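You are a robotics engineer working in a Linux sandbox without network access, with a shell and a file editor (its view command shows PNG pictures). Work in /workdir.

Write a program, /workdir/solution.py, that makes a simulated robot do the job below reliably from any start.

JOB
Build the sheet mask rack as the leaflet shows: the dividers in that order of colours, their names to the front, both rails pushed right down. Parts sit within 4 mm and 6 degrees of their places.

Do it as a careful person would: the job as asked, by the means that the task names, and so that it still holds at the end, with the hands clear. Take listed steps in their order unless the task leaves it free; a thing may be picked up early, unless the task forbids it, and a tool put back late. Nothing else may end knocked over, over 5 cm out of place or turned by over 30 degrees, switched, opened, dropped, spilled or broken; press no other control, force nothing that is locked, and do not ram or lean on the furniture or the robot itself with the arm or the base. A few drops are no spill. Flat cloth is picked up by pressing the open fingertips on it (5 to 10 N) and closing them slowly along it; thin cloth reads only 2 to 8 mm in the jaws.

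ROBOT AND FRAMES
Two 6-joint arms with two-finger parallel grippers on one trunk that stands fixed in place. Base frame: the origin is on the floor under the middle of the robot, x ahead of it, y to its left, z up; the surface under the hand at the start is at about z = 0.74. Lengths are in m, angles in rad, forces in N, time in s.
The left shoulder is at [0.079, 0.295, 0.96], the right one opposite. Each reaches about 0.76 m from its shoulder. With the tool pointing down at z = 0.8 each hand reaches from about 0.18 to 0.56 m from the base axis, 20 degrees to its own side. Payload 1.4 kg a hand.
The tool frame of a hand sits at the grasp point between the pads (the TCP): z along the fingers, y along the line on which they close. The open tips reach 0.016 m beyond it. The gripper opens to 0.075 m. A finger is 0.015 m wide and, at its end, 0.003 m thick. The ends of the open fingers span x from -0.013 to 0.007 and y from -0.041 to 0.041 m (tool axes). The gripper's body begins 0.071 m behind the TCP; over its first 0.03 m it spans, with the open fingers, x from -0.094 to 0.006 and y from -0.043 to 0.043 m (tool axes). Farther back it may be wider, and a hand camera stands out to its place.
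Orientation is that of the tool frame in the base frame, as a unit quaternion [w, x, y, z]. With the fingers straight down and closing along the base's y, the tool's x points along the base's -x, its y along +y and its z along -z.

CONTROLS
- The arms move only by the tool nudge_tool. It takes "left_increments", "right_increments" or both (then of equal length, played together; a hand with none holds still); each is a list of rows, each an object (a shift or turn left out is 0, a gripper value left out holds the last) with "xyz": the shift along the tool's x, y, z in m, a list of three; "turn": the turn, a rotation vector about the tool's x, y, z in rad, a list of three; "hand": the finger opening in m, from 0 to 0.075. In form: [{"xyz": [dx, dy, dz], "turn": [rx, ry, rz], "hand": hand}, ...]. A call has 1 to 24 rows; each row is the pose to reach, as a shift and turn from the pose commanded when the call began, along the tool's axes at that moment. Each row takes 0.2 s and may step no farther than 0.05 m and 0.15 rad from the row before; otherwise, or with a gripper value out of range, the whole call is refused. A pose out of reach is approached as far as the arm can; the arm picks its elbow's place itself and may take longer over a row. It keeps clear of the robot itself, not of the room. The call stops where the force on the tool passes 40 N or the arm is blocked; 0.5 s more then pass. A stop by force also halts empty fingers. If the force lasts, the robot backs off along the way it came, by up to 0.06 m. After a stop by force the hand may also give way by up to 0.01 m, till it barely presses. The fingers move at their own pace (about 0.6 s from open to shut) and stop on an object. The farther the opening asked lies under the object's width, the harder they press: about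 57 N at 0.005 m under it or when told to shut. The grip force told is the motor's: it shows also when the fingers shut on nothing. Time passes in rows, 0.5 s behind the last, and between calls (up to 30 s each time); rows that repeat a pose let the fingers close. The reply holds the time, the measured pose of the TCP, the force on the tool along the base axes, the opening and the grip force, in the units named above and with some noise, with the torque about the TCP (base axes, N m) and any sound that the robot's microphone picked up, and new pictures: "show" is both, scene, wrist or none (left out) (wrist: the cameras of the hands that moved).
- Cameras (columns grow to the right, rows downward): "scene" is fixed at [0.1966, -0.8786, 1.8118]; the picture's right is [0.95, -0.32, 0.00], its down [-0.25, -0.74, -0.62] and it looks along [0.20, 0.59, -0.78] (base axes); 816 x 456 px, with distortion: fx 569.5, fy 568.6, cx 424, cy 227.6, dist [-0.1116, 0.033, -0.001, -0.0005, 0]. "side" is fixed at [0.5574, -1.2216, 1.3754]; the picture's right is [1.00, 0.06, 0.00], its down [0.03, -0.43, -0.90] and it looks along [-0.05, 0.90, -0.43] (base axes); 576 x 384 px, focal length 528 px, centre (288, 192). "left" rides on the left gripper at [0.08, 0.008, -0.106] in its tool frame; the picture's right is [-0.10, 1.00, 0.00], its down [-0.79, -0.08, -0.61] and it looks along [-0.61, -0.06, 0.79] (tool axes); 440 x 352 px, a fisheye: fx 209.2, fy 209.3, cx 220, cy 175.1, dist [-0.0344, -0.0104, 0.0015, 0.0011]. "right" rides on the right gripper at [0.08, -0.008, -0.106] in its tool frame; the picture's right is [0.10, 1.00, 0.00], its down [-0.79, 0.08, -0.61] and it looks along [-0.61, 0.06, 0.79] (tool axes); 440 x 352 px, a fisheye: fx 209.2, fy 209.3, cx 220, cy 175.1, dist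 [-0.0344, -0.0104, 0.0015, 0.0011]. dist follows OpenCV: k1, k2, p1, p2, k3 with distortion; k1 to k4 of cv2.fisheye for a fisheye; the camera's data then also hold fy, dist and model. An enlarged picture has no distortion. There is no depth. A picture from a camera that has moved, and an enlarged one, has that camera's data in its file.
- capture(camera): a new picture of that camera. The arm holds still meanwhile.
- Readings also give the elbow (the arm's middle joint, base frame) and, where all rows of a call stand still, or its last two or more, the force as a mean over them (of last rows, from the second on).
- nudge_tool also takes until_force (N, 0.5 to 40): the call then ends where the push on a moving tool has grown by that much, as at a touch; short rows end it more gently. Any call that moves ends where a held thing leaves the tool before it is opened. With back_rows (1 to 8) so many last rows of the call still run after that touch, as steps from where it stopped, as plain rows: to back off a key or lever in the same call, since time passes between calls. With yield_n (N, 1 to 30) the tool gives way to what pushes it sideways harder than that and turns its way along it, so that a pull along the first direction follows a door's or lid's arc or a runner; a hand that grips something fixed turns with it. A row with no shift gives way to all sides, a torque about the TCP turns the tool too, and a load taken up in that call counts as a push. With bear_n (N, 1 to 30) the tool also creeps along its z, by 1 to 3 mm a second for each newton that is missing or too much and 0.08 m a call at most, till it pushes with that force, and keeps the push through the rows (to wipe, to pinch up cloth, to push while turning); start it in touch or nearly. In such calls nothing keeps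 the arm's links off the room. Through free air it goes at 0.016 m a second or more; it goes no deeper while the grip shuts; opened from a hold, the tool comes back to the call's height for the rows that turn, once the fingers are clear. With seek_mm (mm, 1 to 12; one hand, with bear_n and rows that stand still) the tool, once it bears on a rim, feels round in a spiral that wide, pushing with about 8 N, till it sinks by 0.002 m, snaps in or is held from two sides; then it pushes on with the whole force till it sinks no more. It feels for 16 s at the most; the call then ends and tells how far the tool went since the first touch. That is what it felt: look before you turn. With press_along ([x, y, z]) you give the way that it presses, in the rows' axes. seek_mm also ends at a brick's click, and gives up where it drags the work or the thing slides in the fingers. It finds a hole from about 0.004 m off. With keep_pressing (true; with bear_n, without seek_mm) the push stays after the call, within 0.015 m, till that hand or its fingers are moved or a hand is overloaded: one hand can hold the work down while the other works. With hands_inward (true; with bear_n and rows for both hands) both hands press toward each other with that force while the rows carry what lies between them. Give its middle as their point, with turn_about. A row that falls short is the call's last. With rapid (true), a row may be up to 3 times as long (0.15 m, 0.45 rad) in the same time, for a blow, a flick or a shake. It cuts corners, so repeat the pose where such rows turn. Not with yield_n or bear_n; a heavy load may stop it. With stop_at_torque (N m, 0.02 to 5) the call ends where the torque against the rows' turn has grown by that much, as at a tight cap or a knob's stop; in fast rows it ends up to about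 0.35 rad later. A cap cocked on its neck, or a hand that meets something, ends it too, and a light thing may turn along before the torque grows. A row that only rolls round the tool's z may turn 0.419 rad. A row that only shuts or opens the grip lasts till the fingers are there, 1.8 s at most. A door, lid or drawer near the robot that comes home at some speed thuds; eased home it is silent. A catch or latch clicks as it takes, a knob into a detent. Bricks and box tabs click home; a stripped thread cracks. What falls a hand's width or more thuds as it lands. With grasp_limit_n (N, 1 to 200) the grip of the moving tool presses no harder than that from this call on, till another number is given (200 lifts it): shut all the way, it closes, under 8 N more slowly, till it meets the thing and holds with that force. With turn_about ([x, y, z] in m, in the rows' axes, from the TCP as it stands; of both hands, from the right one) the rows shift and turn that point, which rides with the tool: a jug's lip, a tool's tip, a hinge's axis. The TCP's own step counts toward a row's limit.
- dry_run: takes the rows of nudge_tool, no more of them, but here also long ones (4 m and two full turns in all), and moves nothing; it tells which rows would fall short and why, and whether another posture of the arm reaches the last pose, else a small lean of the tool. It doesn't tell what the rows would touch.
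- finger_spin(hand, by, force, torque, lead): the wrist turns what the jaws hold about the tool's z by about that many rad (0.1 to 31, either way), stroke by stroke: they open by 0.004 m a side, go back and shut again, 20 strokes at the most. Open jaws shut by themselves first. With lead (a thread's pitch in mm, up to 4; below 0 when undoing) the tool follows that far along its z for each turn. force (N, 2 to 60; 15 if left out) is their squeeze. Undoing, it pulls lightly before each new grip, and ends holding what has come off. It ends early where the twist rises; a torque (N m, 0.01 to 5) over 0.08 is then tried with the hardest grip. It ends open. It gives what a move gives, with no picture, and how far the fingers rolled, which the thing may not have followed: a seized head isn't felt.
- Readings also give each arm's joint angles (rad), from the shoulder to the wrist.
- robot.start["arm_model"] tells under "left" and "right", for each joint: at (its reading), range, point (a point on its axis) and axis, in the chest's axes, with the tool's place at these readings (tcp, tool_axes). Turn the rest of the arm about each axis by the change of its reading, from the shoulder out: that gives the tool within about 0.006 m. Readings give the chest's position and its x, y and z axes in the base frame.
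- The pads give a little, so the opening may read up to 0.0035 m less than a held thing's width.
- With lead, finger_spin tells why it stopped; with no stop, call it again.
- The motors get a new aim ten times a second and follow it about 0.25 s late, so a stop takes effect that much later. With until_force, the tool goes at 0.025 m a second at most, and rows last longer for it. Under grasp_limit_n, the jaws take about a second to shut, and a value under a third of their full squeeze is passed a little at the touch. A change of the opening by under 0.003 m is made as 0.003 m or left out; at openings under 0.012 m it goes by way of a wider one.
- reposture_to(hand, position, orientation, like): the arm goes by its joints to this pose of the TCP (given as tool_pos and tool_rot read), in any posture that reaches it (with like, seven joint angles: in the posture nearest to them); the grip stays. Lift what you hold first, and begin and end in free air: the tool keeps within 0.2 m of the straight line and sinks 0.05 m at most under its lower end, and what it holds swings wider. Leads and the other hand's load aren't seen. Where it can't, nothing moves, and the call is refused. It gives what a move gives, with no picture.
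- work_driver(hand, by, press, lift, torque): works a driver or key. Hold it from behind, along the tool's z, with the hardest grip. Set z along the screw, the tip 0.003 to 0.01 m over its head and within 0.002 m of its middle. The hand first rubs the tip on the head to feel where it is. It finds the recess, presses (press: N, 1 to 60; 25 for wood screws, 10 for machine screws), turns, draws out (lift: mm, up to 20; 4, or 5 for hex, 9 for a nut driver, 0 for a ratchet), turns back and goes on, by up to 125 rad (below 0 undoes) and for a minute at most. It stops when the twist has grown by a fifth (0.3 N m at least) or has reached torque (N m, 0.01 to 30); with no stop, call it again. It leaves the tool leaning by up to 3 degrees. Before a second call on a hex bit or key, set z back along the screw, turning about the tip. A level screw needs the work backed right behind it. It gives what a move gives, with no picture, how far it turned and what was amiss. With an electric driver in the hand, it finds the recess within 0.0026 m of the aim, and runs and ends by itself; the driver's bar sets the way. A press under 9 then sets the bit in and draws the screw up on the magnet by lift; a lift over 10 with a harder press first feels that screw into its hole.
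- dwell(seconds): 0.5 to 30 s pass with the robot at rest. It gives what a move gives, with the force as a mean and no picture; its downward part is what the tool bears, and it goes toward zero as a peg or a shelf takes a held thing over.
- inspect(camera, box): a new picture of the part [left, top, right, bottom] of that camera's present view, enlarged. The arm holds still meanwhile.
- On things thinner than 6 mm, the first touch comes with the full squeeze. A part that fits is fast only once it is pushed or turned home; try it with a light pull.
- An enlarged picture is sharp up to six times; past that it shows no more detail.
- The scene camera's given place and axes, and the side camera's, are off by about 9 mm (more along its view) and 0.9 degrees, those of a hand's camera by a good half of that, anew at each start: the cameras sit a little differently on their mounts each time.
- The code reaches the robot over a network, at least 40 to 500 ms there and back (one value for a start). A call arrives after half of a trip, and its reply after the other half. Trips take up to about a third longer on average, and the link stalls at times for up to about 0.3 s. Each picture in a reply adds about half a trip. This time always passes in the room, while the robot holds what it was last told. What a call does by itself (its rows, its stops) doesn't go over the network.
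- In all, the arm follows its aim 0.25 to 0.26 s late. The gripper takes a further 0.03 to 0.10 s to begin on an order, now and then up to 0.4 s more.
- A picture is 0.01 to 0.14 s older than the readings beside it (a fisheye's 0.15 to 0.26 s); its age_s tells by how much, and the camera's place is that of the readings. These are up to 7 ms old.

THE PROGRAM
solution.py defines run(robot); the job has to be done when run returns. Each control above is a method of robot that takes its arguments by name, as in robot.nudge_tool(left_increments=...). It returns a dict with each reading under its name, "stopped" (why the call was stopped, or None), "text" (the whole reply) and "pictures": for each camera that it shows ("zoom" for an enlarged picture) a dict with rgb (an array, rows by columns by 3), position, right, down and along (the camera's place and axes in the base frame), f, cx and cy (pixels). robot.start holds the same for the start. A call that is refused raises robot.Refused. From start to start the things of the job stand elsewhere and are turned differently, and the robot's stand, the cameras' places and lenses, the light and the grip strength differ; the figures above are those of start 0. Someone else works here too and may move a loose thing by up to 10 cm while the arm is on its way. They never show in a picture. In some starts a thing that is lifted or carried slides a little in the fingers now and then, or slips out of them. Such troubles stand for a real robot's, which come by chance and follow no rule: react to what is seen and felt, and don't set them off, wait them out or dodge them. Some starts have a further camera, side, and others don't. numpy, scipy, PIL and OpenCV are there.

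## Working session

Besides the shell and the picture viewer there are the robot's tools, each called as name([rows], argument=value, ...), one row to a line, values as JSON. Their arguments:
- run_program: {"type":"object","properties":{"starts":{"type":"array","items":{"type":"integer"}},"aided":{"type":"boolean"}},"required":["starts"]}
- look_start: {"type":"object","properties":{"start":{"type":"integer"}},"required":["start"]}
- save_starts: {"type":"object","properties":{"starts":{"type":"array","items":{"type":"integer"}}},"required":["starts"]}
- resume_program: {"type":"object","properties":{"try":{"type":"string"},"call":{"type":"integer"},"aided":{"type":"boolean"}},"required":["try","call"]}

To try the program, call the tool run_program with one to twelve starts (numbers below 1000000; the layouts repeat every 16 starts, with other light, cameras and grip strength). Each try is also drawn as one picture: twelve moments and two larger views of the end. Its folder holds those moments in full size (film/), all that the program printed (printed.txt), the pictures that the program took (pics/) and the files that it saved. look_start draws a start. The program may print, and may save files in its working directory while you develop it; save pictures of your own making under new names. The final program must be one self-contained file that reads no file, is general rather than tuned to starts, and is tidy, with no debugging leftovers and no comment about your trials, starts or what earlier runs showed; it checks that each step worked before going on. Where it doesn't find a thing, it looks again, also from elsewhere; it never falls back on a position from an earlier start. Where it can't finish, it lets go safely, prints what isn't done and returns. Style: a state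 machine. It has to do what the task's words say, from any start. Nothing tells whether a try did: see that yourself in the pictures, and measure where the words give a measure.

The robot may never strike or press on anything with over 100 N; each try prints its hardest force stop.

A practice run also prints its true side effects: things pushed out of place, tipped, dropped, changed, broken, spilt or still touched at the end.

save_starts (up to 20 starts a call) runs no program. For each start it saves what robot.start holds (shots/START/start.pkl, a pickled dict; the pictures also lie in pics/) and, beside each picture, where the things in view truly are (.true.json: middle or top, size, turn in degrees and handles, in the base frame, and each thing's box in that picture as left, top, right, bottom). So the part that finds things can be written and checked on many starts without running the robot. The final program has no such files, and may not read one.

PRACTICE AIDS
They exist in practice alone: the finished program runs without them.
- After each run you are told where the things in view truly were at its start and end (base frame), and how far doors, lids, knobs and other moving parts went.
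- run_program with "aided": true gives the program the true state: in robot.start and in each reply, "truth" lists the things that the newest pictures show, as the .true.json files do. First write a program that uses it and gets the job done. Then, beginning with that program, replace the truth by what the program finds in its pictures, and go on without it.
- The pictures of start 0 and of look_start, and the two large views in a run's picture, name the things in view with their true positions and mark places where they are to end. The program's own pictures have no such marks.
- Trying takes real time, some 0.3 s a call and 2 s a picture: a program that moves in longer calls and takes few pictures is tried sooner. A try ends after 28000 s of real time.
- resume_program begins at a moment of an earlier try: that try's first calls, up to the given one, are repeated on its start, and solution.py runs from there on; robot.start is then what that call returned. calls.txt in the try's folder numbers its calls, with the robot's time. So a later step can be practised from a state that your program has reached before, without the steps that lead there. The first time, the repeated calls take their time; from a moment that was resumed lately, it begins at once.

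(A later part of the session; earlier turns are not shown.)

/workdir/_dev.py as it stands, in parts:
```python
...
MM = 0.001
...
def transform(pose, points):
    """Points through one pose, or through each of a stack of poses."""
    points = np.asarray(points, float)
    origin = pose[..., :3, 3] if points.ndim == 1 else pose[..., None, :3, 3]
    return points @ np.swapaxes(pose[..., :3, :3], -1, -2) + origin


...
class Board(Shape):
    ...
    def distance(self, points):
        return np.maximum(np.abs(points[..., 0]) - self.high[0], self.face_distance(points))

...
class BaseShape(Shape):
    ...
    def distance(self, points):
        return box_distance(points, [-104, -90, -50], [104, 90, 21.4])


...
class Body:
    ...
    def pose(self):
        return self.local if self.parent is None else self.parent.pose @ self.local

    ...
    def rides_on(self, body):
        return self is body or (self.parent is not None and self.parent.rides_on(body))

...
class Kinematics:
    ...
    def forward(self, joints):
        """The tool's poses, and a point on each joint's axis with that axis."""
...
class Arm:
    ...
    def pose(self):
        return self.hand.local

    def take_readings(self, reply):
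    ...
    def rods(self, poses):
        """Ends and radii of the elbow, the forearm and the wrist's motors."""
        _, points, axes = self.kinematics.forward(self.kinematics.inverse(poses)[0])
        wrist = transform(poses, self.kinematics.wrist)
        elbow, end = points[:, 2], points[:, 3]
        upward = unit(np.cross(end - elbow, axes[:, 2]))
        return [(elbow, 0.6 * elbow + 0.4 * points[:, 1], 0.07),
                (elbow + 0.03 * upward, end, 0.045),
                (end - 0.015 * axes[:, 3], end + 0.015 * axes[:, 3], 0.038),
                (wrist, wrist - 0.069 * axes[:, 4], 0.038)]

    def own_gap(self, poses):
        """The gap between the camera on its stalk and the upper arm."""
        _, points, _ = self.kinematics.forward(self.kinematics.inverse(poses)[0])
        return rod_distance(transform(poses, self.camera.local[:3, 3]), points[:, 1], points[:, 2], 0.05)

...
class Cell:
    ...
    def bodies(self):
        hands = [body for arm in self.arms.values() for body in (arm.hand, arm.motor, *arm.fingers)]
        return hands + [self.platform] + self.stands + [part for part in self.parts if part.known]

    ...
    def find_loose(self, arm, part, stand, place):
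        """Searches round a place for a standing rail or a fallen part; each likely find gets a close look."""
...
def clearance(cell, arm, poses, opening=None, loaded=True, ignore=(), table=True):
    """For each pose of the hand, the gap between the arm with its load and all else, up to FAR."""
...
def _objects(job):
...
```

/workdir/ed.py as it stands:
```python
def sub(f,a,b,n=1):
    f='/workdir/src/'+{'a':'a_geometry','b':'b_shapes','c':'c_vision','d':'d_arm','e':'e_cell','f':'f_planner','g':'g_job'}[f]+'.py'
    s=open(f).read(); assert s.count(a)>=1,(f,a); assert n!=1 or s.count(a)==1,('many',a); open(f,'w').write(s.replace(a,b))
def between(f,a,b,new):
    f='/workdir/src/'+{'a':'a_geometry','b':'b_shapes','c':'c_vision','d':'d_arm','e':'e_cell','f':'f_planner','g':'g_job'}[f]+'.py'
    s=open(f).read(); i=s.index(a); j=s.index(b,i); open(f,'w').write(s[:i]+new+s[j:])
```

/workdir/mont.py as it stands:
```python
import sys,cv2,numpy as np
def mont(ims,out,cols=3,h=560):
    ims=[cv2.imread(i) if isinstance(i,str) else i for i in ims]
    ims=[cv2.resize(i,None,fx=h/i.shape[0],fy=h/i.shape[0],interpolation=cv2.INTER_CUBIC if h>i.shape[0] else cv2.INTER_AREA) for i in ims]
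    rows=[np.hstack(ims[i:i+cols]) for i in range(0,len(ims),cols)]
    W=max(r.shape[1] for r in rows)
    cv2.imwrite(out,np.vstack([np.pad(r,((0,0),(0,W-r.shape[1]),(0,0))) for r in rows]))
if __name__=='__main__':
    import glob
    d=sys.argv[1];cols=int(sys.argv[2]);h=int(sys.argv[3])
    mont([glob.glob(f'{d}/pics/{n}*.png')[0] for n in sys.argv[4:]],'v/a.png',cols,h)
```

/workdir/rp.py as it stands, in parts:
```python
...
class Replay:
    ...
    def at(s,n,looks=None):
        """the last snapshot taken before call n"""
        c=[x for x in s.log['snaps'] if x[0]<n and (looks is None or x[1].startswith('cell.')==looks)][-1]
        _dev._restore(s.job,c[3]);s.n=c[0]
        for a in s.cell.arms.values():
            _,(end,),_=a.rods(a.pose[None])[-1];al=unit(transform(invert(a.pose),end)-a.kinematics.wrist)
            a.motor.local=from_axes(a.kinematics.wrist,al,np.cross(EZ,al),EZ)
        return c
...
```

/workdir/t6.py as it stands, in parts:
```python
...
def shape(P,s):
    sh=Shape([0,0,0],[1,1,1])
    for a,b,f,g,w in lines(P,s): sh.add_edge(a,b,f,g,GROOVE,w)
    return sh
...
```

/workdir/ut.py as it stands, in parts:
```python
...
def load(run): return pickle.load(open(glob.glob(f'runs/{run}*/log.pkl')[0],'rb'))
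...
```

View /workdir/runs/038_start109/film.png

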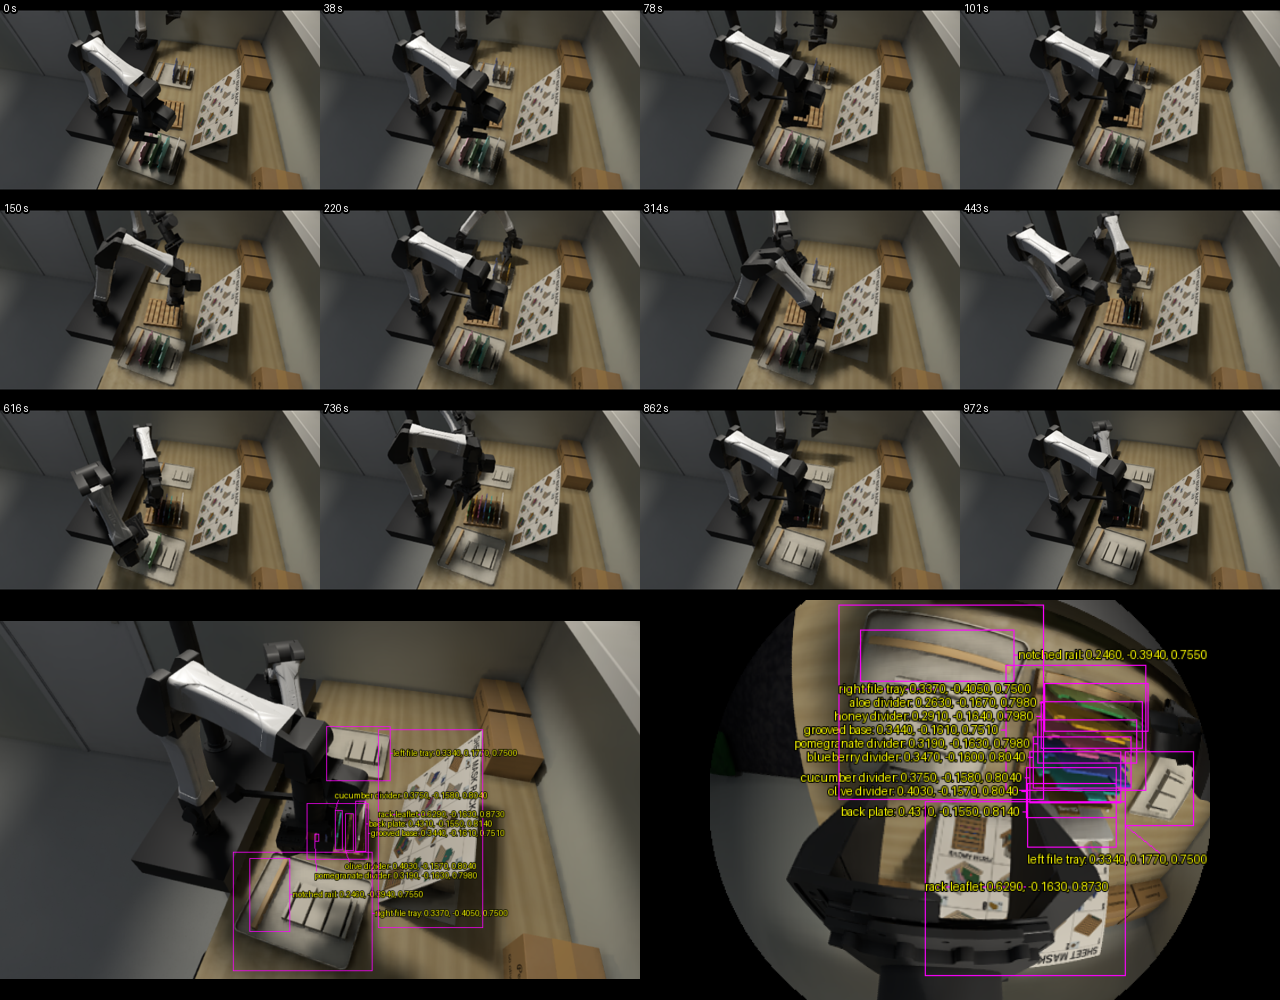

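```bash
cd /workdir; sed -n '138,$p' runs/038_start109/trace.txt | cut -c1-170; cat > lean.py <<'E'
import sys,pickle,glob
d=sorted(glob.glob(f'/workdir/runs/{sys.argv[1]}*'))[0]
L=pickle.load(open(d+'/log.pkl','rb'))
import re
for n,(name,kw,r) in L['calls'].items():
    t=r.get('text','')
    if 'leant' in t or (len(sys.argv)>2 and str(n) in sys.argv[2:]):
        side='left' if 'left_increments' in kw else 'right'
        print(n,name,len(kw.get(side+'_increments',[])),[l for l in t.splitlines() if 'leant' in l or 'stopped' in l],r.get(side+'_tool_pos'),r.get(side+'_joint angles'),r.get(side+'_elbow'),r.get(side+'_force'))
E
python3 lean.py 038_start109
```

```text
309 t723 cpu192 NEXT_PART aloe divider right 
309 t723 cpu192 RETRIEVE left rail right 
309 t723 cpu195 PICK left rail left y+53 z26 h-1 l-40
      316 look ok Lhand 2.3/0.3 [l 74 0.97]
      319 look ok Lhand 0.7/0.1 [l 100 0.98]
      321 look ok Lhand 0.6/0.2 [l 100 0.94]
pick: the left arm was stopped: it leans on something
322 t766 cpu197 RECOVER left rail left 
325 t776 cpu197 SURVEY left rail left 
      328 look ok base 1.9/0.0 Rhand 0.6/0.8 [r 809 0.93] off [286.95  85.23 -57.52  -1.59   0.8   84.22] sway 5.3 5.3 5.2 5.2 5.3 5.2 5.2
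      330 look ok Rtray 2.4/0.1 Rhand 3.3/0.7 [r 382 0.98]
      331 take_stock - Rhand 0.7/0.2 [r 336 0.98]
      336 look ok base 2.2/0.1 Lhand 1.6/0.9 [l 689 0.94] off [284.91  85.11 -57.52  -1.59   0.8   84.12] sway 4.9 4.8 4.8 4.6 4.7 4.6 4.5
      338 look ok Ltray 1.2/0.1 Lhand 1.3/0.2 [l 318 0.98]
      339 take_stock - Lhand 1.2/0.3 [l 325 0.99]
340 t818 cpu206 NEXT_PART left rail left 
340 t818 cpu206 RETRIEVE left rail left 
340 t818 cpu209 PICK left rail left y-53 z26 h+1 l-40
      343 look ok Lhand 4.3/0.1 [l 101 0.98]
      345 look ok Lhand 0.3/0.1 [l 68 0.97]
      347 look ok Lhand 0.5/0.1 [l 70 0.97]
   call 350 STOP stopped in row 5 (left hand): the force on the tool changed by as much as was as  
pick: the left arm was stopped: stopped in row 5 (left hand): the force on the tool changed by as much as was asked; the commanded pose now lies on the row's line, as far
350 t838 cpu209 RECOVER left rail left 
352 t845 cpu209 SURVEY left rail left 
      354 look ok base 1.6/0.0 Rhand 1.7/0.6 [r 813 0.93] off [289.8   83.93 -58.65  -0.95   2.17  83.75] sway 5.3 5.3 5.3 5.3 5.3 5.2 5.2
      356 look ok Rtray 1.5/0.0 Rhand 2.6/0.6 [r 382 0.98]
      357 take_stock - Rhand 0.4/0.1 [r 335 0.98]
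      362 look ok base 1.9/0.1 Lhand 1.3/0.8 [l 691 0.94] off [288.13  83.61 -58.65  -0.94   2.18  83.62] sway 4.9 4.7 4.8 4.6 4.7 4.6 4.6
      364 look ok Ltray 1.3/0.6 Lhand 1.4/0.3 [l 317 0.97]
      365 take_stock - Lhand 0.4/0.1 [l 325 0.99]
366 t884 cpu218 NEXT_PART left rail left 
366 t884 cpu218 RETRIEVE left rail left 
366 t884 cpu220 PICK left rail left y+53 z26 h-1 l-40
      370 look ok Lhand 1.6/0.5 [l 74 0.97]
      372 look ok Lhand 0.9/0.2 [l 102 0.97]
pick: the left arm was stopped: it leans on something
373 t902 cpu221 RECOVER left rail left 
recover: the left arm was stopped: it leans on something
375 t910 cpu221 RECOVER left rail left 
376 t913 cpu221 SURVEY left rail left 
      378 look ok base 1.4/0.1 Rhand 2.0/0.6 [r 814 0.93] off [283.67  82.35 -56.42  -2.18   1.5   84.34] sway 5.3 5.3 5.2 5.2 5.2 5.2 5.1
      380 look ok Rtray 0.9/0.0 Rhand 1.9/0.5 [r 381 0.97]
      381 take_stock - Rhand 0.6/0.1 [r 336 0.98]
      386 look ok base 1.5/0.1 Lhand 0.8/0.7 [l 690 0.94] off [282.39  82.28 -56.42  -2.18   1.51  84.25] sway 4.6 4.8 4.8 4.7 4.8 4.6 4.6
      388 look ok Ltray 0.9/0.3 Lhand 0.9/0.3 [l 317 0.97]
      389 take_stock - Lhand 0.9/0.2 [l 322 0.99]
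390 t952 cpu229 NEXT_PART left rail left 
390 t952 cpu229 RETRIEVE left rail left 
390 t952 cpu231 PICK left rail left y+53 z26 h-1 l-40
      394 look ok Lhand 1.5/0.5 [l 74 0.97]
      396 look ok Lhand 0.5/0.1 [l 70 0.97]
pick: the left arm was stopped: it leans on something
dev: gave up
322 nudge_tool 5 ['the left forearm leant on something, up to 6 N'] [0.2316, 0.1182, 0.7731] [1.103, 0.92, 0.0, 1.714, 1.115, 1.909, -0.393] [0.1641, 0.0949, 1.1199] [-0.7, 1.2, 0.7]
323 nudge_tool 7 ['the left forearm leant on something, up to 6 N'] [0.2302, 0.0899, 0.8041] [1.141, 0.916, 0.0, 1.564, 1.283, 1.892, -0.365] [0.1551, 0.091, 1.1211] [0.6, 0.3, -0.6]
373 nudge_tool 8 ['the left forearm leant on something, up to 30 N'] [0.2333, 0.1017, 0.7755] [1.117, 0.913, 0.0, 1.672, 1.119, 1.902, -0.368] [0.1601, 0.0941, 1.122] [-1.8, -1.4, 7.6]
374 nudge_tool 7 ['the left forearm leant on something, up to 29 N'] [0.2295, 0.0885, 0.8093] [1.138, 0.923, 0.0, 1.532, 1.323, 1.885, -0.34] [0.1571, 0.0909, 1.1189] [-0.4, 1.8, 1.1]
375 nudge_tool 20 ['the left forearm leant on something, up to 5 N'] [0.317, 0.2589, 0.9211] [0.25, 0.316, 0.0, 1.749, 1.267, 1.653, -0.225] [0.159, 0.2751, 1.2112] [2.1, -0.9, -0.6]
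397 nudge_tool 8 ['the left forearm leant on something, up to 29 N'] [0.2338, 0.1029, 0.7776] [1.112, 0.915, 0.0, 1.662, 1.134, 1.897, -0.37] [0.1619, 0.0939, 1.1211] [-2.0, -0.6, 5.8]
```

```bash
cd /workdir; sed -n 1,22p runs/038_start109/trace.txt | cut -c1-150; cat > near.py <<'E'
"""near.py RUN call side : model distances of the arm's pieces after that call"""
from rp import *
import _dev
R=Replay(sys.argv[1]);job=R.job;cell=job.cell;n=int(sys.argv[2])
R.at(n);a=cell.arms[sys.argv[3]];a.take_readings(R.log['calls'][n][2])
np.set_printoptions(precision=3)
print(a.pose[:3,3],'clear',clearance(cell,a,[a.pose])*1e3,a.own_gap(a.pose[None]))
for (p,q,r) in a.rods(a.pose[None]): print(p,q,r)
for b in cell.bodies():
    if not b.rides_on(a.hand):
        v=[round(float(b.distance(np.linspace(p[0],q[0],8)).min()-r)*1e3) for p,q,r in a.rods(a.pose[None])]+[round(float(b.distance(transform(x.pose,x.shape.surface)).min())*1e3) for x in (a.hand,*a.fingers)]
        if min(v)<60: print(b.name,v)
E
python3 near.py 038_start109 397 left; python3 near.py 038_start109 322 left
```

```text
  0 t0 cpu1 SURVEY   
      2 calibrate ok
      4 locate ok base 78.0/1.2 Rhand 0.8/3.2 [r 443 1.00]
      7 locate FAIL Rtray 74.9/10.1 [r 96 0.76]
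      10 locate ok Rtray 9.4/0.1 Rhand 0.5/0.7 [r 148 0.96]
      11 take_stock - Rhand 2.0/0.5 [r 422 0.85]
      28 find_loose ok at [ 252.32 -397.31  744.  ] up [0. 0. 1.] [r 100 0.98]
      33 calibrate ok
      35 locate ok Lhand 18.7/2.7 [l 546 0.96]
      38 locate FAIL Ltray 84.0/5.1 [l 94 0.95]
      41 locate ok Ltray 6.8/0.2 Lhand 1.5/0.2 [l 178 0.93]
      42 take_stock - Lhand 1.4/0.4 [l 393 0.91]
      59 find_loose ok at [255.04 196.59 742.52] up [-0.05 -0.06  1.  ] [l 97 0.98]
 60 t108 cpu50 NEXT_PART   
 60 t108 cpu50 PLAN back plate  
 60 t108 cpu52 PICK back plate right y+0 z96 h+1 l-15
      63 look ok Rtray 2.6/0.2 Rhand 8.0/0.8 [r 688 0.92]
      65 look ok Rtray 2.4/0.5 Rhand 2.1/0.5 [r 629 0.92]
      67 look ok Rtray 1.8/0.1 Rhand 2.0/0.6 [r 464 0.95]
 72 t136 cpu56 CARRY back plate right y-0 z97 h+1 l-15
 72 t136 cpu56 APPROACH back plate right y-0 z97 h+1 l-15
 76 t153 cpu59 ALIGN back plate right y-0 z97 h+1 l-15
[0.249 0.118 0.782] clear [15.472] [0.151]
[[0.168 0.102 1.126]] [[0.129 0.174 1.059]] 0.07
[[0.178 0.083 1.147]] [[ 0.253 -0.054  0.947]] 0.045
[[ 0.24  -0.061  0.947]] [[ 0.267 -0.047  0.947]] 0.038
[[ 0.234 -0.019  0.884]] [[0.207 0.032 0.922]] 0.038
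platform [133, 74, 73, 26, 23, 27, 86]
left tray [247, 190, 193, 127, 61, 19, 21]
aloe divider [193, 81, 82, 57, 62, 91, 85]
left rail [229, 148, 155, 94, 62, 10, 13]
[0.246 0.132 0.776] clear [15.09] [0.151]
[[0.171 0.102 1.124]] [[0.13  0.174 1.058]] 0.07
[[0.182 0.082 1.144]] [[ 0.253 -0.045  0.935]] 0.045
[[ 0.24  -0.052  0.935]] [[ 0.266 -0.038  0.935]] 0.038
[[ 0.233 -0.008  0.875]] [[0.205 0.042 0.914]] 0.038
platform [132, 66, 64, 19, 20, 25, 84]
left tray [245, 177, 179, 114, 49, 16, 17]
blueberry divider [185, 56, 63, 76, 80, 117, 101]
left rail [227, 135, 142, 82, 51, 10, 11]
```

```bash
cd /workdir; ls runs/038_start109/ runs/038_start109/film; python3 - <<'E'
import cv2,glob
f=sorted(glob.glob('/workdir/runs/038_start109/film/*'))
ims=[cv2.imread(x) for x in f]
print([(x[-20:],i.shape) for x,i in zip(f,ims) if i is not None])
E
python3 rp.py 038_start109 396 394
```

```text
runs/038_start109/:
calls.txt
film
film.png
log.pkl
pics
printed.txt
solution.py
trace.txt

runs/038_start109/film:
00_0s.png
01_38s.png
02_78s.png
03_101s.png
04_150s.png
05_220s.png
06_314s.png
07_443s.png
08_616s.png
09_736s.png
10_862s.png
11_972s.png
[('rt109/film/00_0s.png', (400, 640, 3)), ('t109/film/01_38s.png', (400, 640, 3)), ('t109/film/02_78s.png', (400, 640, 3)), ('109/film/03_101s.png', (400, 640, 3)), ('109/film/04_150s.png', (400, 640, 3)), ('109/film/05_220s.png', (400, 640, 3)), ('109/film/06_314s.png', (400, 640, 3)), ('109/film/07_443s.png', (400, 640, 3)), ('109/film/08_616s.png', (400, 640, 3)), ('109/film/09_736s.png', (400, 640, 3)), ('109/film/10_862s.png', (400, 640, 3)), ('109/film/11_972s.png', (400, 640, 3))]
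396 cell.look True
394 cell.look True
```

```bash
cd /workdir; python3 - <<'E'
import cv2,numpy as np
a=cv2.imread('runs/038_start109/film/11_972s.png')[20:300,80:420]
b=cv2.imread('runs/038_start109/film/09_736s.png')[20:300,80:420]
im=np.hstack([cv2.resize(np.clip(x*1.0*1.8,0,255).astype(np.uint8),None,fx=2.2,fy=2.2,interpolation=cv2.INTER_CUBIC) for x in (a,b)])
c=cv2.imread('v/a.png');c=cv2.resize(c,(im.shape[1],int(c.shape[0]*im.shape[1]/c.shape[1])))
cv2.imwrite('v/b.png',np.vstack([im,c]))
E
```

```text
(no output)
```

View /workdir/v/b.png

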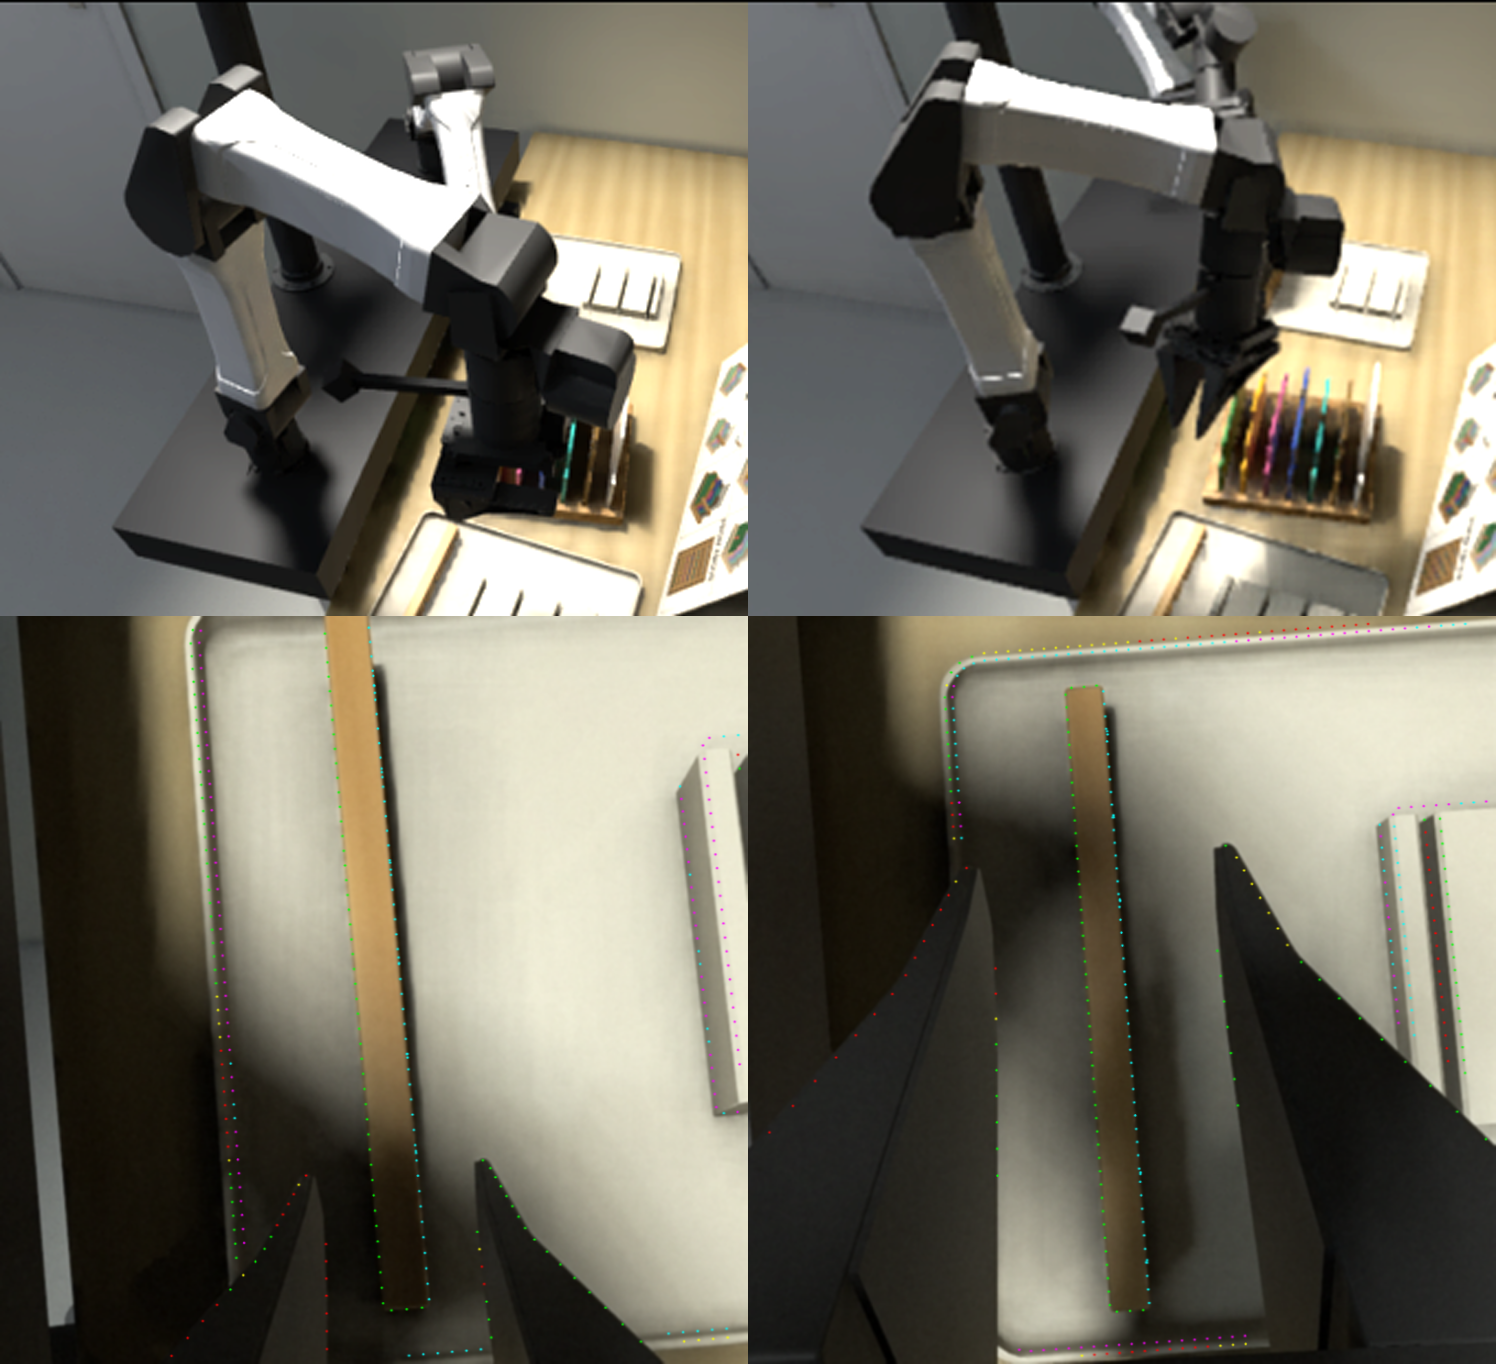

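```bash
cd /workdir; cat > t56.py <<'E'
from rp import *
R=Replay('038_start109')
np.set_printoptions(precision=3)
for a in R.cell.arms.values():
    k=a.kinematics
    t,p,ax=k.forward(np.array([[0,0,np.pi/2,0,np.pi/2,0]]))
    print(a.side,k.signs);print(p[0]);print(ax[0]);print(t[0],k.limits.T)
    print([ (p[0],q[0]) for p,q,r in a.rods(a.pose[None])][-1])
E
python3 t56.py
```

```text
right [ 1. -1.  1.]
[[ 0.06  -0.3    0.919]
 [ 0.08  -0.3    0.96 ]
 [ 0.08  -0.3    1.224]
 [ 0.325 -0.3    1.284]
 [ 0.399 -0.3    1.323]
 [ 0.434 -0.3    1.284]]
[[ 0.  0.  1.]
 [ 0.  1.  0.]
 [ 0.  1.  0.]
 [ 0.  1.  0.]
 [-0.  0. -1.]
 [ 1. -0.  0.]]
[[ 0.     0.     1.     0.565]
 [ 0.     1.    -0.    -0.3  ]
 [-1.     0.     0.     1.24 ]
 [ 0.     0.     0.     1.   ]] [[-2.583 -1.536  0.035 -1.536  0.035 -2.059]
 [ 3.019  2.059  3.054  1.536  3.107  2.059]]
(array([ 0.33 , -0.421,  1.128]), array([ 0.393, -0.449,  1.128]))
left [-1.  1. -1.]
[[0.06  0.3   0.919]
 [0.08  0.3   0.96 ]
 [0.08  0.3   1.224]
 [0.325 0.3   1.284]
 [0.399 0.3   1.323]
 [0.434 0.3   1.284]]
[[ 0.  0. -1.]
 [ 0.  1.  0.]
 [ 0.  1.  0.]
 [ 0.  1. -0.]
 [ 0. -0.  1.]
 [-1.  0.  0.]]
[[-0.     0.     1.     0.565]
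 [ 0.     1.    -0.     0.3  ]
 [-1.     0.    -0.     1.24 ]
 [ 0.     0.     0.     1.   ]] [[-2.583 -1.536  0.035 -1.536  0.035 -2.059]
 [ 3.019  2.059  3.054  1.536  3.107  2.059]]
(array([0.272, 0.494, 1.16 ]), array([0.221, 0.448, 1.16 ]))
```

```bash
cd /workdir; python3 - <<'E'
from ed import *
sub('d','(wrist, wrist - 0.069 * axes[:, 4], 0.038)]','(wrist, wrist + 0.069 * self.kinematics.signs[1] * axes[:, 4], 0.038)]')
E
python3 near.py 038_start109 397 left | tail -4; grep -h "find_loose" runs/038*/trace.txt | awk '$1<80' | cut -c1-120; echo; grep -h "find_loose" runs/032*/trace.txt | awk '$1<80' | cut -c1-120 | head -8;  grep -c RETRIEVE runs/038*/trace.txt
```

```text
pomegranate divider [196, 86, 88, 21, 64, 91, 85]
honey divider [197, 87, 89, -7, 63, 90, 84]
aloe divider [193, 81, 82, -6, 62, 91, 85]
left rail [229, 148, 155, 94, 62, 10, 13]
      25 find_loose ok at [ 393.56 -418.33  742.29] up [ 0.01 -0.01  1.  ] [r 100 0.96]
      51 find_loose ok at [362.18 158.13 738.48] up [-0.   -0.12  0.99] [l 88 0.94]
      28 find_loose ok at [ 298.03 -429.87  740.96] up [0.   0.01 1.  ] [r 100 0.98]
      58 find_loose ok at [287.72 231.7  743.49] up [0.06 0.07 1.  ] [l 97 0.98]
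      24 find_loose ok at [ 388.39 -365.12  737.54] up [ 0.02 -0.03  1.  ] [r 78 0.93]
      50 find_loose ok at [390.86 194.34 744.  ] up [0. 0. 1.] [l 108 0.90]
      25 find_loose ok at [ 400.89 -461.99  744.  ] up [0. 0. 1.] [r 108 0.95]
      51 find_loose ok at [371.41 130.   743.11] up [-0.01  0.03  1.  ] [l 103 0.96]
      25 find_loose ok at [ 365.43 -332.55  744.  ] up [0. 0. 1.] [r 87 0.97]
      51 find_loose ok at [394.08 202.88 742.07] up [-0.  0.  1.] [l 100 0.94]
      25 find_loose ok at [ 380.03 -403.34  741.43] up [0.01 0.02 1.  ] [r 93 0.97]
      51 find_loose ok at [386.27 150.71 744.  ] up [0. 0. 1.] [l 112 0.93]
      25 find_loose ok at [ 347.11 -436.46  740.05] up [ 0.11 -0.04  0.99] [r 97 0.97]
      51 find_loose ok at [310.5  179.23 744.53] up [ 0.03 -0.06  1.  ] [l 96 0.98]
      25 find_loose ok at [ 345.47 -406.77  740.67] up [-0.06 -0.01  1.  ] [r 95 0.98]
      51 find_loose ok at [339.31 157.51 742.5 ] up [0.07 0.03 1.  ] [l 98 0.98]
      25 find_loose ok at [ 398.35 -441.33  742.6 ] up [-0.   -0.03  1.  ] [r 96 0.95]
      45 find_loose ok at [347.98 100.01 734.85] up [ 0.04 -0.08  1.  ] [l 95 0.98]
      28 find_loose ok at [ 252.32 -397.31  744.  ] up [0. 0. 1.] [r 100 0.98]
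      59 find_loose ok at [255.04 196.59 742.52] up [-0.05 -0.06  1.  ] [l 97 0.98]
      25 find_loose ok at [ 387.75 -396.79  744.  ] up [0. 0. 1.] [r 110 0.94]
      51 find_loose ok at [375.88 145.15 744.  ] up [0. 0. 1.] [l 111 0.95]
      25 find_loose ok at [ 389.5  -401.43  744.  ] up [0. 0. 1.] [r 110 0.96]
      51 find_loose ok at [384.27 137.45 742.11] up [0. 0. 1.] [l 99 0.95]

      21 find_loose ok at [ 396.33 -442.33  744.  ] up [0. 0. 1.] [r 66 0.95]
      43 find_loose FAIL at [285.11  28.76 766.38] up [-0.99 -0.01 -0.1 ] [l 151 0.40]
      26 find_loose ok at [ 248.94 -396.07  744.  ] up [0. 0. 1.] [r 69 0.95]
      51 find_loose ok at [244.78 195.02 744.  ] up [0. 0. 1.] [l 34 0.91]
      18 find_loose FAIL at [ 464.56 -214.23  768.44] up [-1.   -0.06  0.06] [r 136 0.45]
      40 find_loose ok at [396.24 199.8  744.  ] up [0. 0. 1.] [l 40 0.92]
      21 find_loose ok at [ 300.03 -428.3   744.  ] up [0. 0. 1.] [r 73 0.95]
      47 find_loose FAIL at [301.65 371.82 760.62] up [-1.    0.04  0.02] [l 137 0.37]
runs/038_start100/trace.txt:3
runs/038_start101/trace.txt:2
runs/038_start102/trace.txt:1
runs/038_start103/trace.txt:8
runs/038_start104/trace.txt:1
runs/038_start105/trace.txt:1
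runs/038_start106/trace.txt:3
runs/038_start107/trace.txt:2
runs/038_start108/trace.txt:2
runs/038_start109/trace.txt:4
runs/038_start110/trace.txt:0
runs/038_start111/trace.txt:5
```

```bash
cd /workdir; grep -n "def find_loose" -A42 src_bak_ctx11/e_cell.py; cat > t57.py <<'E'
from rp import *
import _dev
def cands(run,n):
    R=Replay(run);cell=R.cell
    c=R.at(n,True);O=_dev._objects(R.job)
    a,k=c[2];arm,part,stand=[O[x[1]] for x in a[:3]]
    sup=_dev.support
    def spy(v,o,t):
        r=sup(v,o,t)
        if t==[part]: print('  ',R.n,part.fallen,part.pose[:3,3]/MM,part.pose[2,:3],'%.0f %.2f'%r)
        return r
    _dev.support=spy
    try: cell.find_loose(arm,part,stand,a[3])
    finally: _dev.support=sup
for run,n in (('038_start109',28),('038_start109',59),('038_start100',51)): print(run,n);cands(run,n)
E
python3 t57.py
```

```text
252:    def find_loose(self, arm, part, stand, place):
253-        """Searches round a place for a standing rail or a fallen part; each likely find gets a close look."""
254-        part.known, part.parent = False, stand
255-        others, wide_view, trials = self.bodies(), self.view(arm), [(0.8, {})]
256-        for height, attitude in part.attitudes():
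257-            top = shifted(stand.pose, np.r_[place - stand.pose[:2, 3], height])
258-            part.local = invert(stand.pose) @ top @ attitude
259-            for pose in sweep(wide_view, part, others, top, (0.13, 0.13), np.arange(-90, 270 if part.fallen else 90, 3) * DEG, 4):
260-                on_table = not part.fallen and all(tray.distance(pose[:3, 3]) > 2 * MM for tray in self.trays.values())
261-                part.local = invert(stand.pose) @ shifted(pose, -EZ * TrayShape.FLOOR * on_table)
262-                if min(other.distance(transform(part.pose, part.shape.face)).min() for other in others) < -3 * MM:
263-                    continue
264-                view = self.view(arm, transform(part.pose, part.shape.surface * 1.3))
265-                for size in (2.5, 1) if part.fallen else (1.5,):
266-                    fit([view], others, [part], {part: size * part.slack()})
267-                seen, share = support([view], others, [part])
268-                trials.append((share * min(seen / 80, 1), places_of(part)))
269-                part.known = trials[-1][0] > 0.9
270-                if part.known:
271-                    return
272-        part.known = keep_best(trials) > trials[0][0]
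273-
274-    def colour_share(self, view, plate):
275-        """How much of a plate's upper front, where it is in sight, has its colour."""
276-        face = plate.shape.face
277-        colours = view.colours(plate, face[face[:, 2] > EAR_TOP - 2 * MM] + EX * plate.shape.low[0], self.bodies())
278-        return likeness(colours, plate.colour).sum() / (len(colours) + 1)
279-
280-    def settle(self, arms, views, stand):
281-        """The fine fit of hands, stand, its parts and what the hands hold, all at once."""
282-        parts = self.riders(stand) + [arm.load for arm in arms if arm.load]
283-        free = {arm.hand: spread(2, 0.5) for arm in arms}
284-        free.update({part: part.slack() for part in parts})
285-        fit(views, self.bodies(), [stand] + parts, free, rough=False)
286-
287-    def place_hands(self, views, stand, unrest, by_load):
288-        """Fits each hand against the stand; if much stays unmatched, once more with a wider search.
289-
290-        A hand that holds something goes first, so that its load can be a landmark for the other.
291-        """
292-        targets = self.fixtures(stand)
293-        for count, arm in enumerate(sorted(views, key=lambda arm: arm.load is None)):
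294-            doubt = np.hypot(arm.doubt(), count * unrest / 2)
038_start109 28
   13 False [ 252.32 -397.31  744.  ] [0. 0. 1.] 118 0.87
   14 False [ 185.69 -263.03  740.  ] [0. 0. 1.] 141 0.43
   15 False [ 182.94 -296.64  740.  ] [0. 0. 1.] 122 0.49
   16 False [ 297.36 -266.85  740.  ] [0. 0. 1.] 135 0.39
   17 True [ 168.25 -275.2   749.87] [-0.99  0.03 -0.14] 77 0.42
   18 True [ 170.03 -244.7   750.09] [-0.99 -0.05 -0.11] 94 0.45
   19 True [ 176.05 -266.39  789.11] [-0.99  0.12 -0.1 ] 63 0.56
   20 True [ 171.35 -281.56  772.8 ] [-0.99 -0.07 -0.1 ] 75 0.43
   21 True [ 252.83 -397.62  740.11] [-0.02 -0.    1.  ] 117 0.87
   22 True [ 252.76 -397.45  740.3 ] [ 0.01 -0.    1.  ] 117 0.87
   23 True [ 321.07 -260.5   759.01] [0.26 0.04 0.97] 131 0.63
   24 True [ 320.19 -258.56  754.51] [-0.25 -0.05  0.97] 128 0.68
   25 True [ 249.64 -414.16  753.66] [ 0.02  0.07 -1.  ] 136 0.68
   26 True [ 249.69 -413.74  755.56] [-0.02 -0.07 -1.  ] 142 0.70
   27 True [ 250.07 -411.04  760.36] [ 0.02  0.1  -0.99] 143 0.71
   28 True [ 250.27 -409.76  761.77] [-0.01 -0.13 -0.99] 143 0.70
038_start109 59
   44 False [253.9  197.18 744.  ] [0. 0. 1.] 83 0.84
   45 False [194.58  72.6  740.  ] [0. 0. 1.] 112 0.46
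   46 False [181.86  95.75 740.  ] [0. 0. 1.] 133 0.32
   47 False [196.55 213.26 740.  ] [0. 0. 1.] 13 0.62
   48 True [164.21  83.44 748.2 ] [-1.    0.02 -0.06] 58 0.25
   49 True [165.25 116.46 747.24] [-0.99  0.   -0.12] 40 0.42
   50 True [167.51  85.52 769.88] [-0.99 -0.03 -0.1 ] 49 0.27
   51 True [173.35 223.11 766.  ] [-1.  0.  0.] 0 0.00
   52 True [255.2  196.89 741.9 ] [0.05 0.02 1.  ] 115 0.86
   53 True [255.31 196.88 741.7 ] [-0.06 -0.02  1.  ] 115 0.86
   54 True [255.28 196.9  741.8 ] [0.06 0.01 1.  ] 110 0.86
   55 True [255.04 196.59 742.52] [-0.05 -0.06  1.  ] 107 0.87
   56 True [255.16 202.99 754.39] [ 0.04  0.04 -1.  ] 140 0.65
   57 True [255.44 211.38 761.72] [-0.05  0.13 -0.99] 141 0.63
   58 True [253.01 194.57 780.38] [ 0.05  0.02 -1.  ] 145 0.67
   59 True [253.01 194.24 779.79] [-0.05 -0.02 -1.  ] 143 0.68
038_start100 51
   36 False [361.38 159.4  744.  ] [0. 0. 1.] 131 0.85
   37 False [444.6  279.08 740.  ] [0. 0. 1.] 81 0.41
   38 False [361.44 159.65 744.  ] [0. 0. 1.] 135 0.85
   39 False [462.   288.93 740.  ] [0. 0. 1.] 78 0.32
   40 True [314.48  33.17 758.23] [-1.   -0.03  0.07] 155 0.29
   41 True [367.39 160.91 760.05] [-0.99  0.09 -0.08] 107 0.39
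   42 True [316.36  33.48 780.11] [-1.   -0.05  0.07] 159 0.31
   43 True [314.66  62.03 766.89] [-1.    0.07  0.  ] 131 0.36
   44 True [361.97 158.87 739.95] [-0.    0.1   0.99] 106 0.86
   45 True [362.18 158.13 738.48] [-0.   -0.12  0.99] 100 0.86
   46 True [358.4  168.7  767.56] [-0.01 -0.05  1.  ] 107 0.78
   47 True [360.83 170.54 767.75] [0.13 0.01 0.99] 112 0.79
   48 True [363.29 149.92 757.51] [ 0.11  0.09 -0.99] 115 0.55
   49 True [362.76 151.15 760.95] [-0.11 -0.08 -0.99] 115 0.56
   50 True [359.87 157.51 783.52] [ 0.03 -0.03 -1.  ] 109 0.58
   51 True [359.85 157.65 783.68] [-0.03  0.03 -1.  ] 110 0.57
```

```bash
cd /workdir; sed -n '/PLAN olive/,$p' runs/038_start102/trace.txt | cut -c1-170 | head -60
```

```text
171 t301 cpu88 PLAN olive divider right 
171 t301 cpu89 PICK olive divider left y+30 z56 h-1 l-30
      175 look ok Ltray 1.4/0.1 Lhand 4.0/0.8 [l 478 0.92]
      177 look ok Ltray 1.8/0.2 Lhand 1.8/0.7 [l 432 0.93]
      179 look ok Ltray 0.0/0.0 Lhand 2.8/0.7 [l 421 0.92]
183 t326 cpu93 CARRY olive divider left y+30 z56 h-1 l-30
183 t326 cpu93 HAND_OVER olive divider left y+30 z56 h-1 l-30
   call 184 STOP stopped in row 6 (left hand): the held thing left the tool; the commanded pose i  
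hand_over: the olive divider has slipped out
184 t329 cpu94 RECOVER olive divider left y+30 z56 h-1 l-30
190 t344 cpu94 SURVEY olive divider left y+30 z56 h-1 l-30
      193 look ok base 1.3/0.2 Rhand 1.5/0.5 [r 603 0.95]
      195 look ok Rtray 1.5/0.0 Rhand 1.9/0.5 [r 522 0.96]
      196 take_stock - Rhand 0.8/0.2 [r 468 0.96]
      201 look ok base 1.2/0.1 Lhand 1.8/0.4 [l 552 0.93]
      203 look FAIL [l 419 0.61]
      208 find_loose FAIL at [583.68 152.77 744.  ] up [0. 0. 1.] [l 89 0.20]
      210 locate FAIL Ltray 11.5/0.1 [l 370 0.25]
      212 look ok Ltray 0.3/0.1 Lhand 7.6/1.0 [l 429 0.88]
      213 take_stock - Lhand 4.9/1.3 [l 388 0.92]
214 t392 cpu113 NEXT_PART olive divider left 
214 t392 cpu113 SEARCH olive divider left 
      216 look ok Ltray 1.2/0.2 Lhand 2.7/0.7 [l 396 0.81]
      221 find_loose FAIL at [527.37 160.96 744.  ] up [0. 0. 1.] [l 33 0.20]
      223 look ok Ltray 1.7/0.1 Lhand 3.6/0.2 [l 282 0.87]
      224 take_stock - Lhand 3.6/1.1 [l 283 0.88]
      227 look ok Rtray 0.8/0.0 Rhand 0.8/0.1 [r 533 0.97]
      232 find_loose FAIL at [ 475.13 -375.7   744.  ] up [0. 0. 1.] [r 45 0.47]
      234 look ok Rtray 3.0/0.2 Rhand 3.6/0.6 [r 378 0.94]
      235 take_stock - Rhand 1.6/0.9 [r 329 0.95]
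      238 look ok Ltray 0.9/0.2 Lhand 6.8/0.4 [l 418 0.89]
      243 find_loose FAIL at [572.16 152.61 744.  ] up [0. 0. 1.] [l 7 0.20]
      245 look ok Ltray 2.9/0.3 Lhand 7.6/0.3 [l 311 0.96]
      246 take_stock - Lhand 0.7/0.4 [l 286 0.96]
      249 look ok base 0.8/0.1 Rhand 1.2/0.4 [r 605 0.95]
      254 find_loose FAIL at [ 542.54 -113.4   744.  ] up [0. 0. 1.] [r 72 0.21]
      256 look ok base 1.4/0.0 Rhand 1.3/0.4 [r 515 0.98]
      257 take_stock - Rhand 0.9/0.3 [r 415 0.97]
      260 look ok Ltray 1.8/0.4 Lhand 4.1/0.1 [l 389 0.92]
      265 find_loose FAIL at [415.82 182.87 747.  ] up [-0.04 -0.    1.  ] [l 40 0.02]
      268 look ok Ltray 1.5/0.5 Lhand 5.5/1.6 [l 317 0.96]
      269 take_stock - Lhand 1.0/0.3 [l 283 0.97]
      273 look ok Rtray 0.6/0.4 Rhand 2.7/0.7 [r 461 0.95]
      278 find_loose FAIL at [ 478.64 -376.05  744.  ] up [0. 0. 1.] [r 18 0.46]
      280 look ok Rtray 2.3/0.1 Rhand 2.1/0.7 [r 411 0.97]
      281 take_stock - Rhand 0.7/0.3 [r 338 0.96]
      284 look ok Ltray 1.3/0.3 Lhand 8.3/0.7 [l 351 0.89]
      289 find_loose FAIL at [575.78 153.95 744.  ] up [0. 0. 1.] [l 10 0.52]
      291 look ok Ltray 1.6/0.4 Lhand 4.4/1.0 [l 329 0.93]
      292 take_stock - Lhand 2.9/0.9 [l 286 0.94]
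      295 look ok base 0.7/0.0 Rhand 0.9/0.3 [r 612 0.98]
      300 find_loose FAIL at [ 543.08 -113.79  744.  ] up [0. 0. 1.] [r 98 0.21]
      302 look ok base 0.4/0.1 Rhand 1.0/0.8 [r 462 0.95]
      303 take_stock - Rhand 0.5/0.2 [r 387 0.95]
      307 look ok Ltray 1.9/0.2 Lhand 5.5/0.4 [l 361 0.93]
      312 find_loose FAIL at [389.02 195.43 747.01] up [-0.03  0.    1.  ] [l 32 0.11]
      314 look ok Ltray 1.1/0.2 Lhand 4.7/0.4 [l 307 0.91]
      315 take_stock - Lhand 1.6/0.6 [l 286 0.94]
      318 look ok Rtray 1.4/0.1 Rhand 1.4/0.6 [r 449 0.96]
      323 find_loose FAIL at [ 477.65 -376.93  744.  ] up [0. 0. 1.] [r 0 0.00]
```

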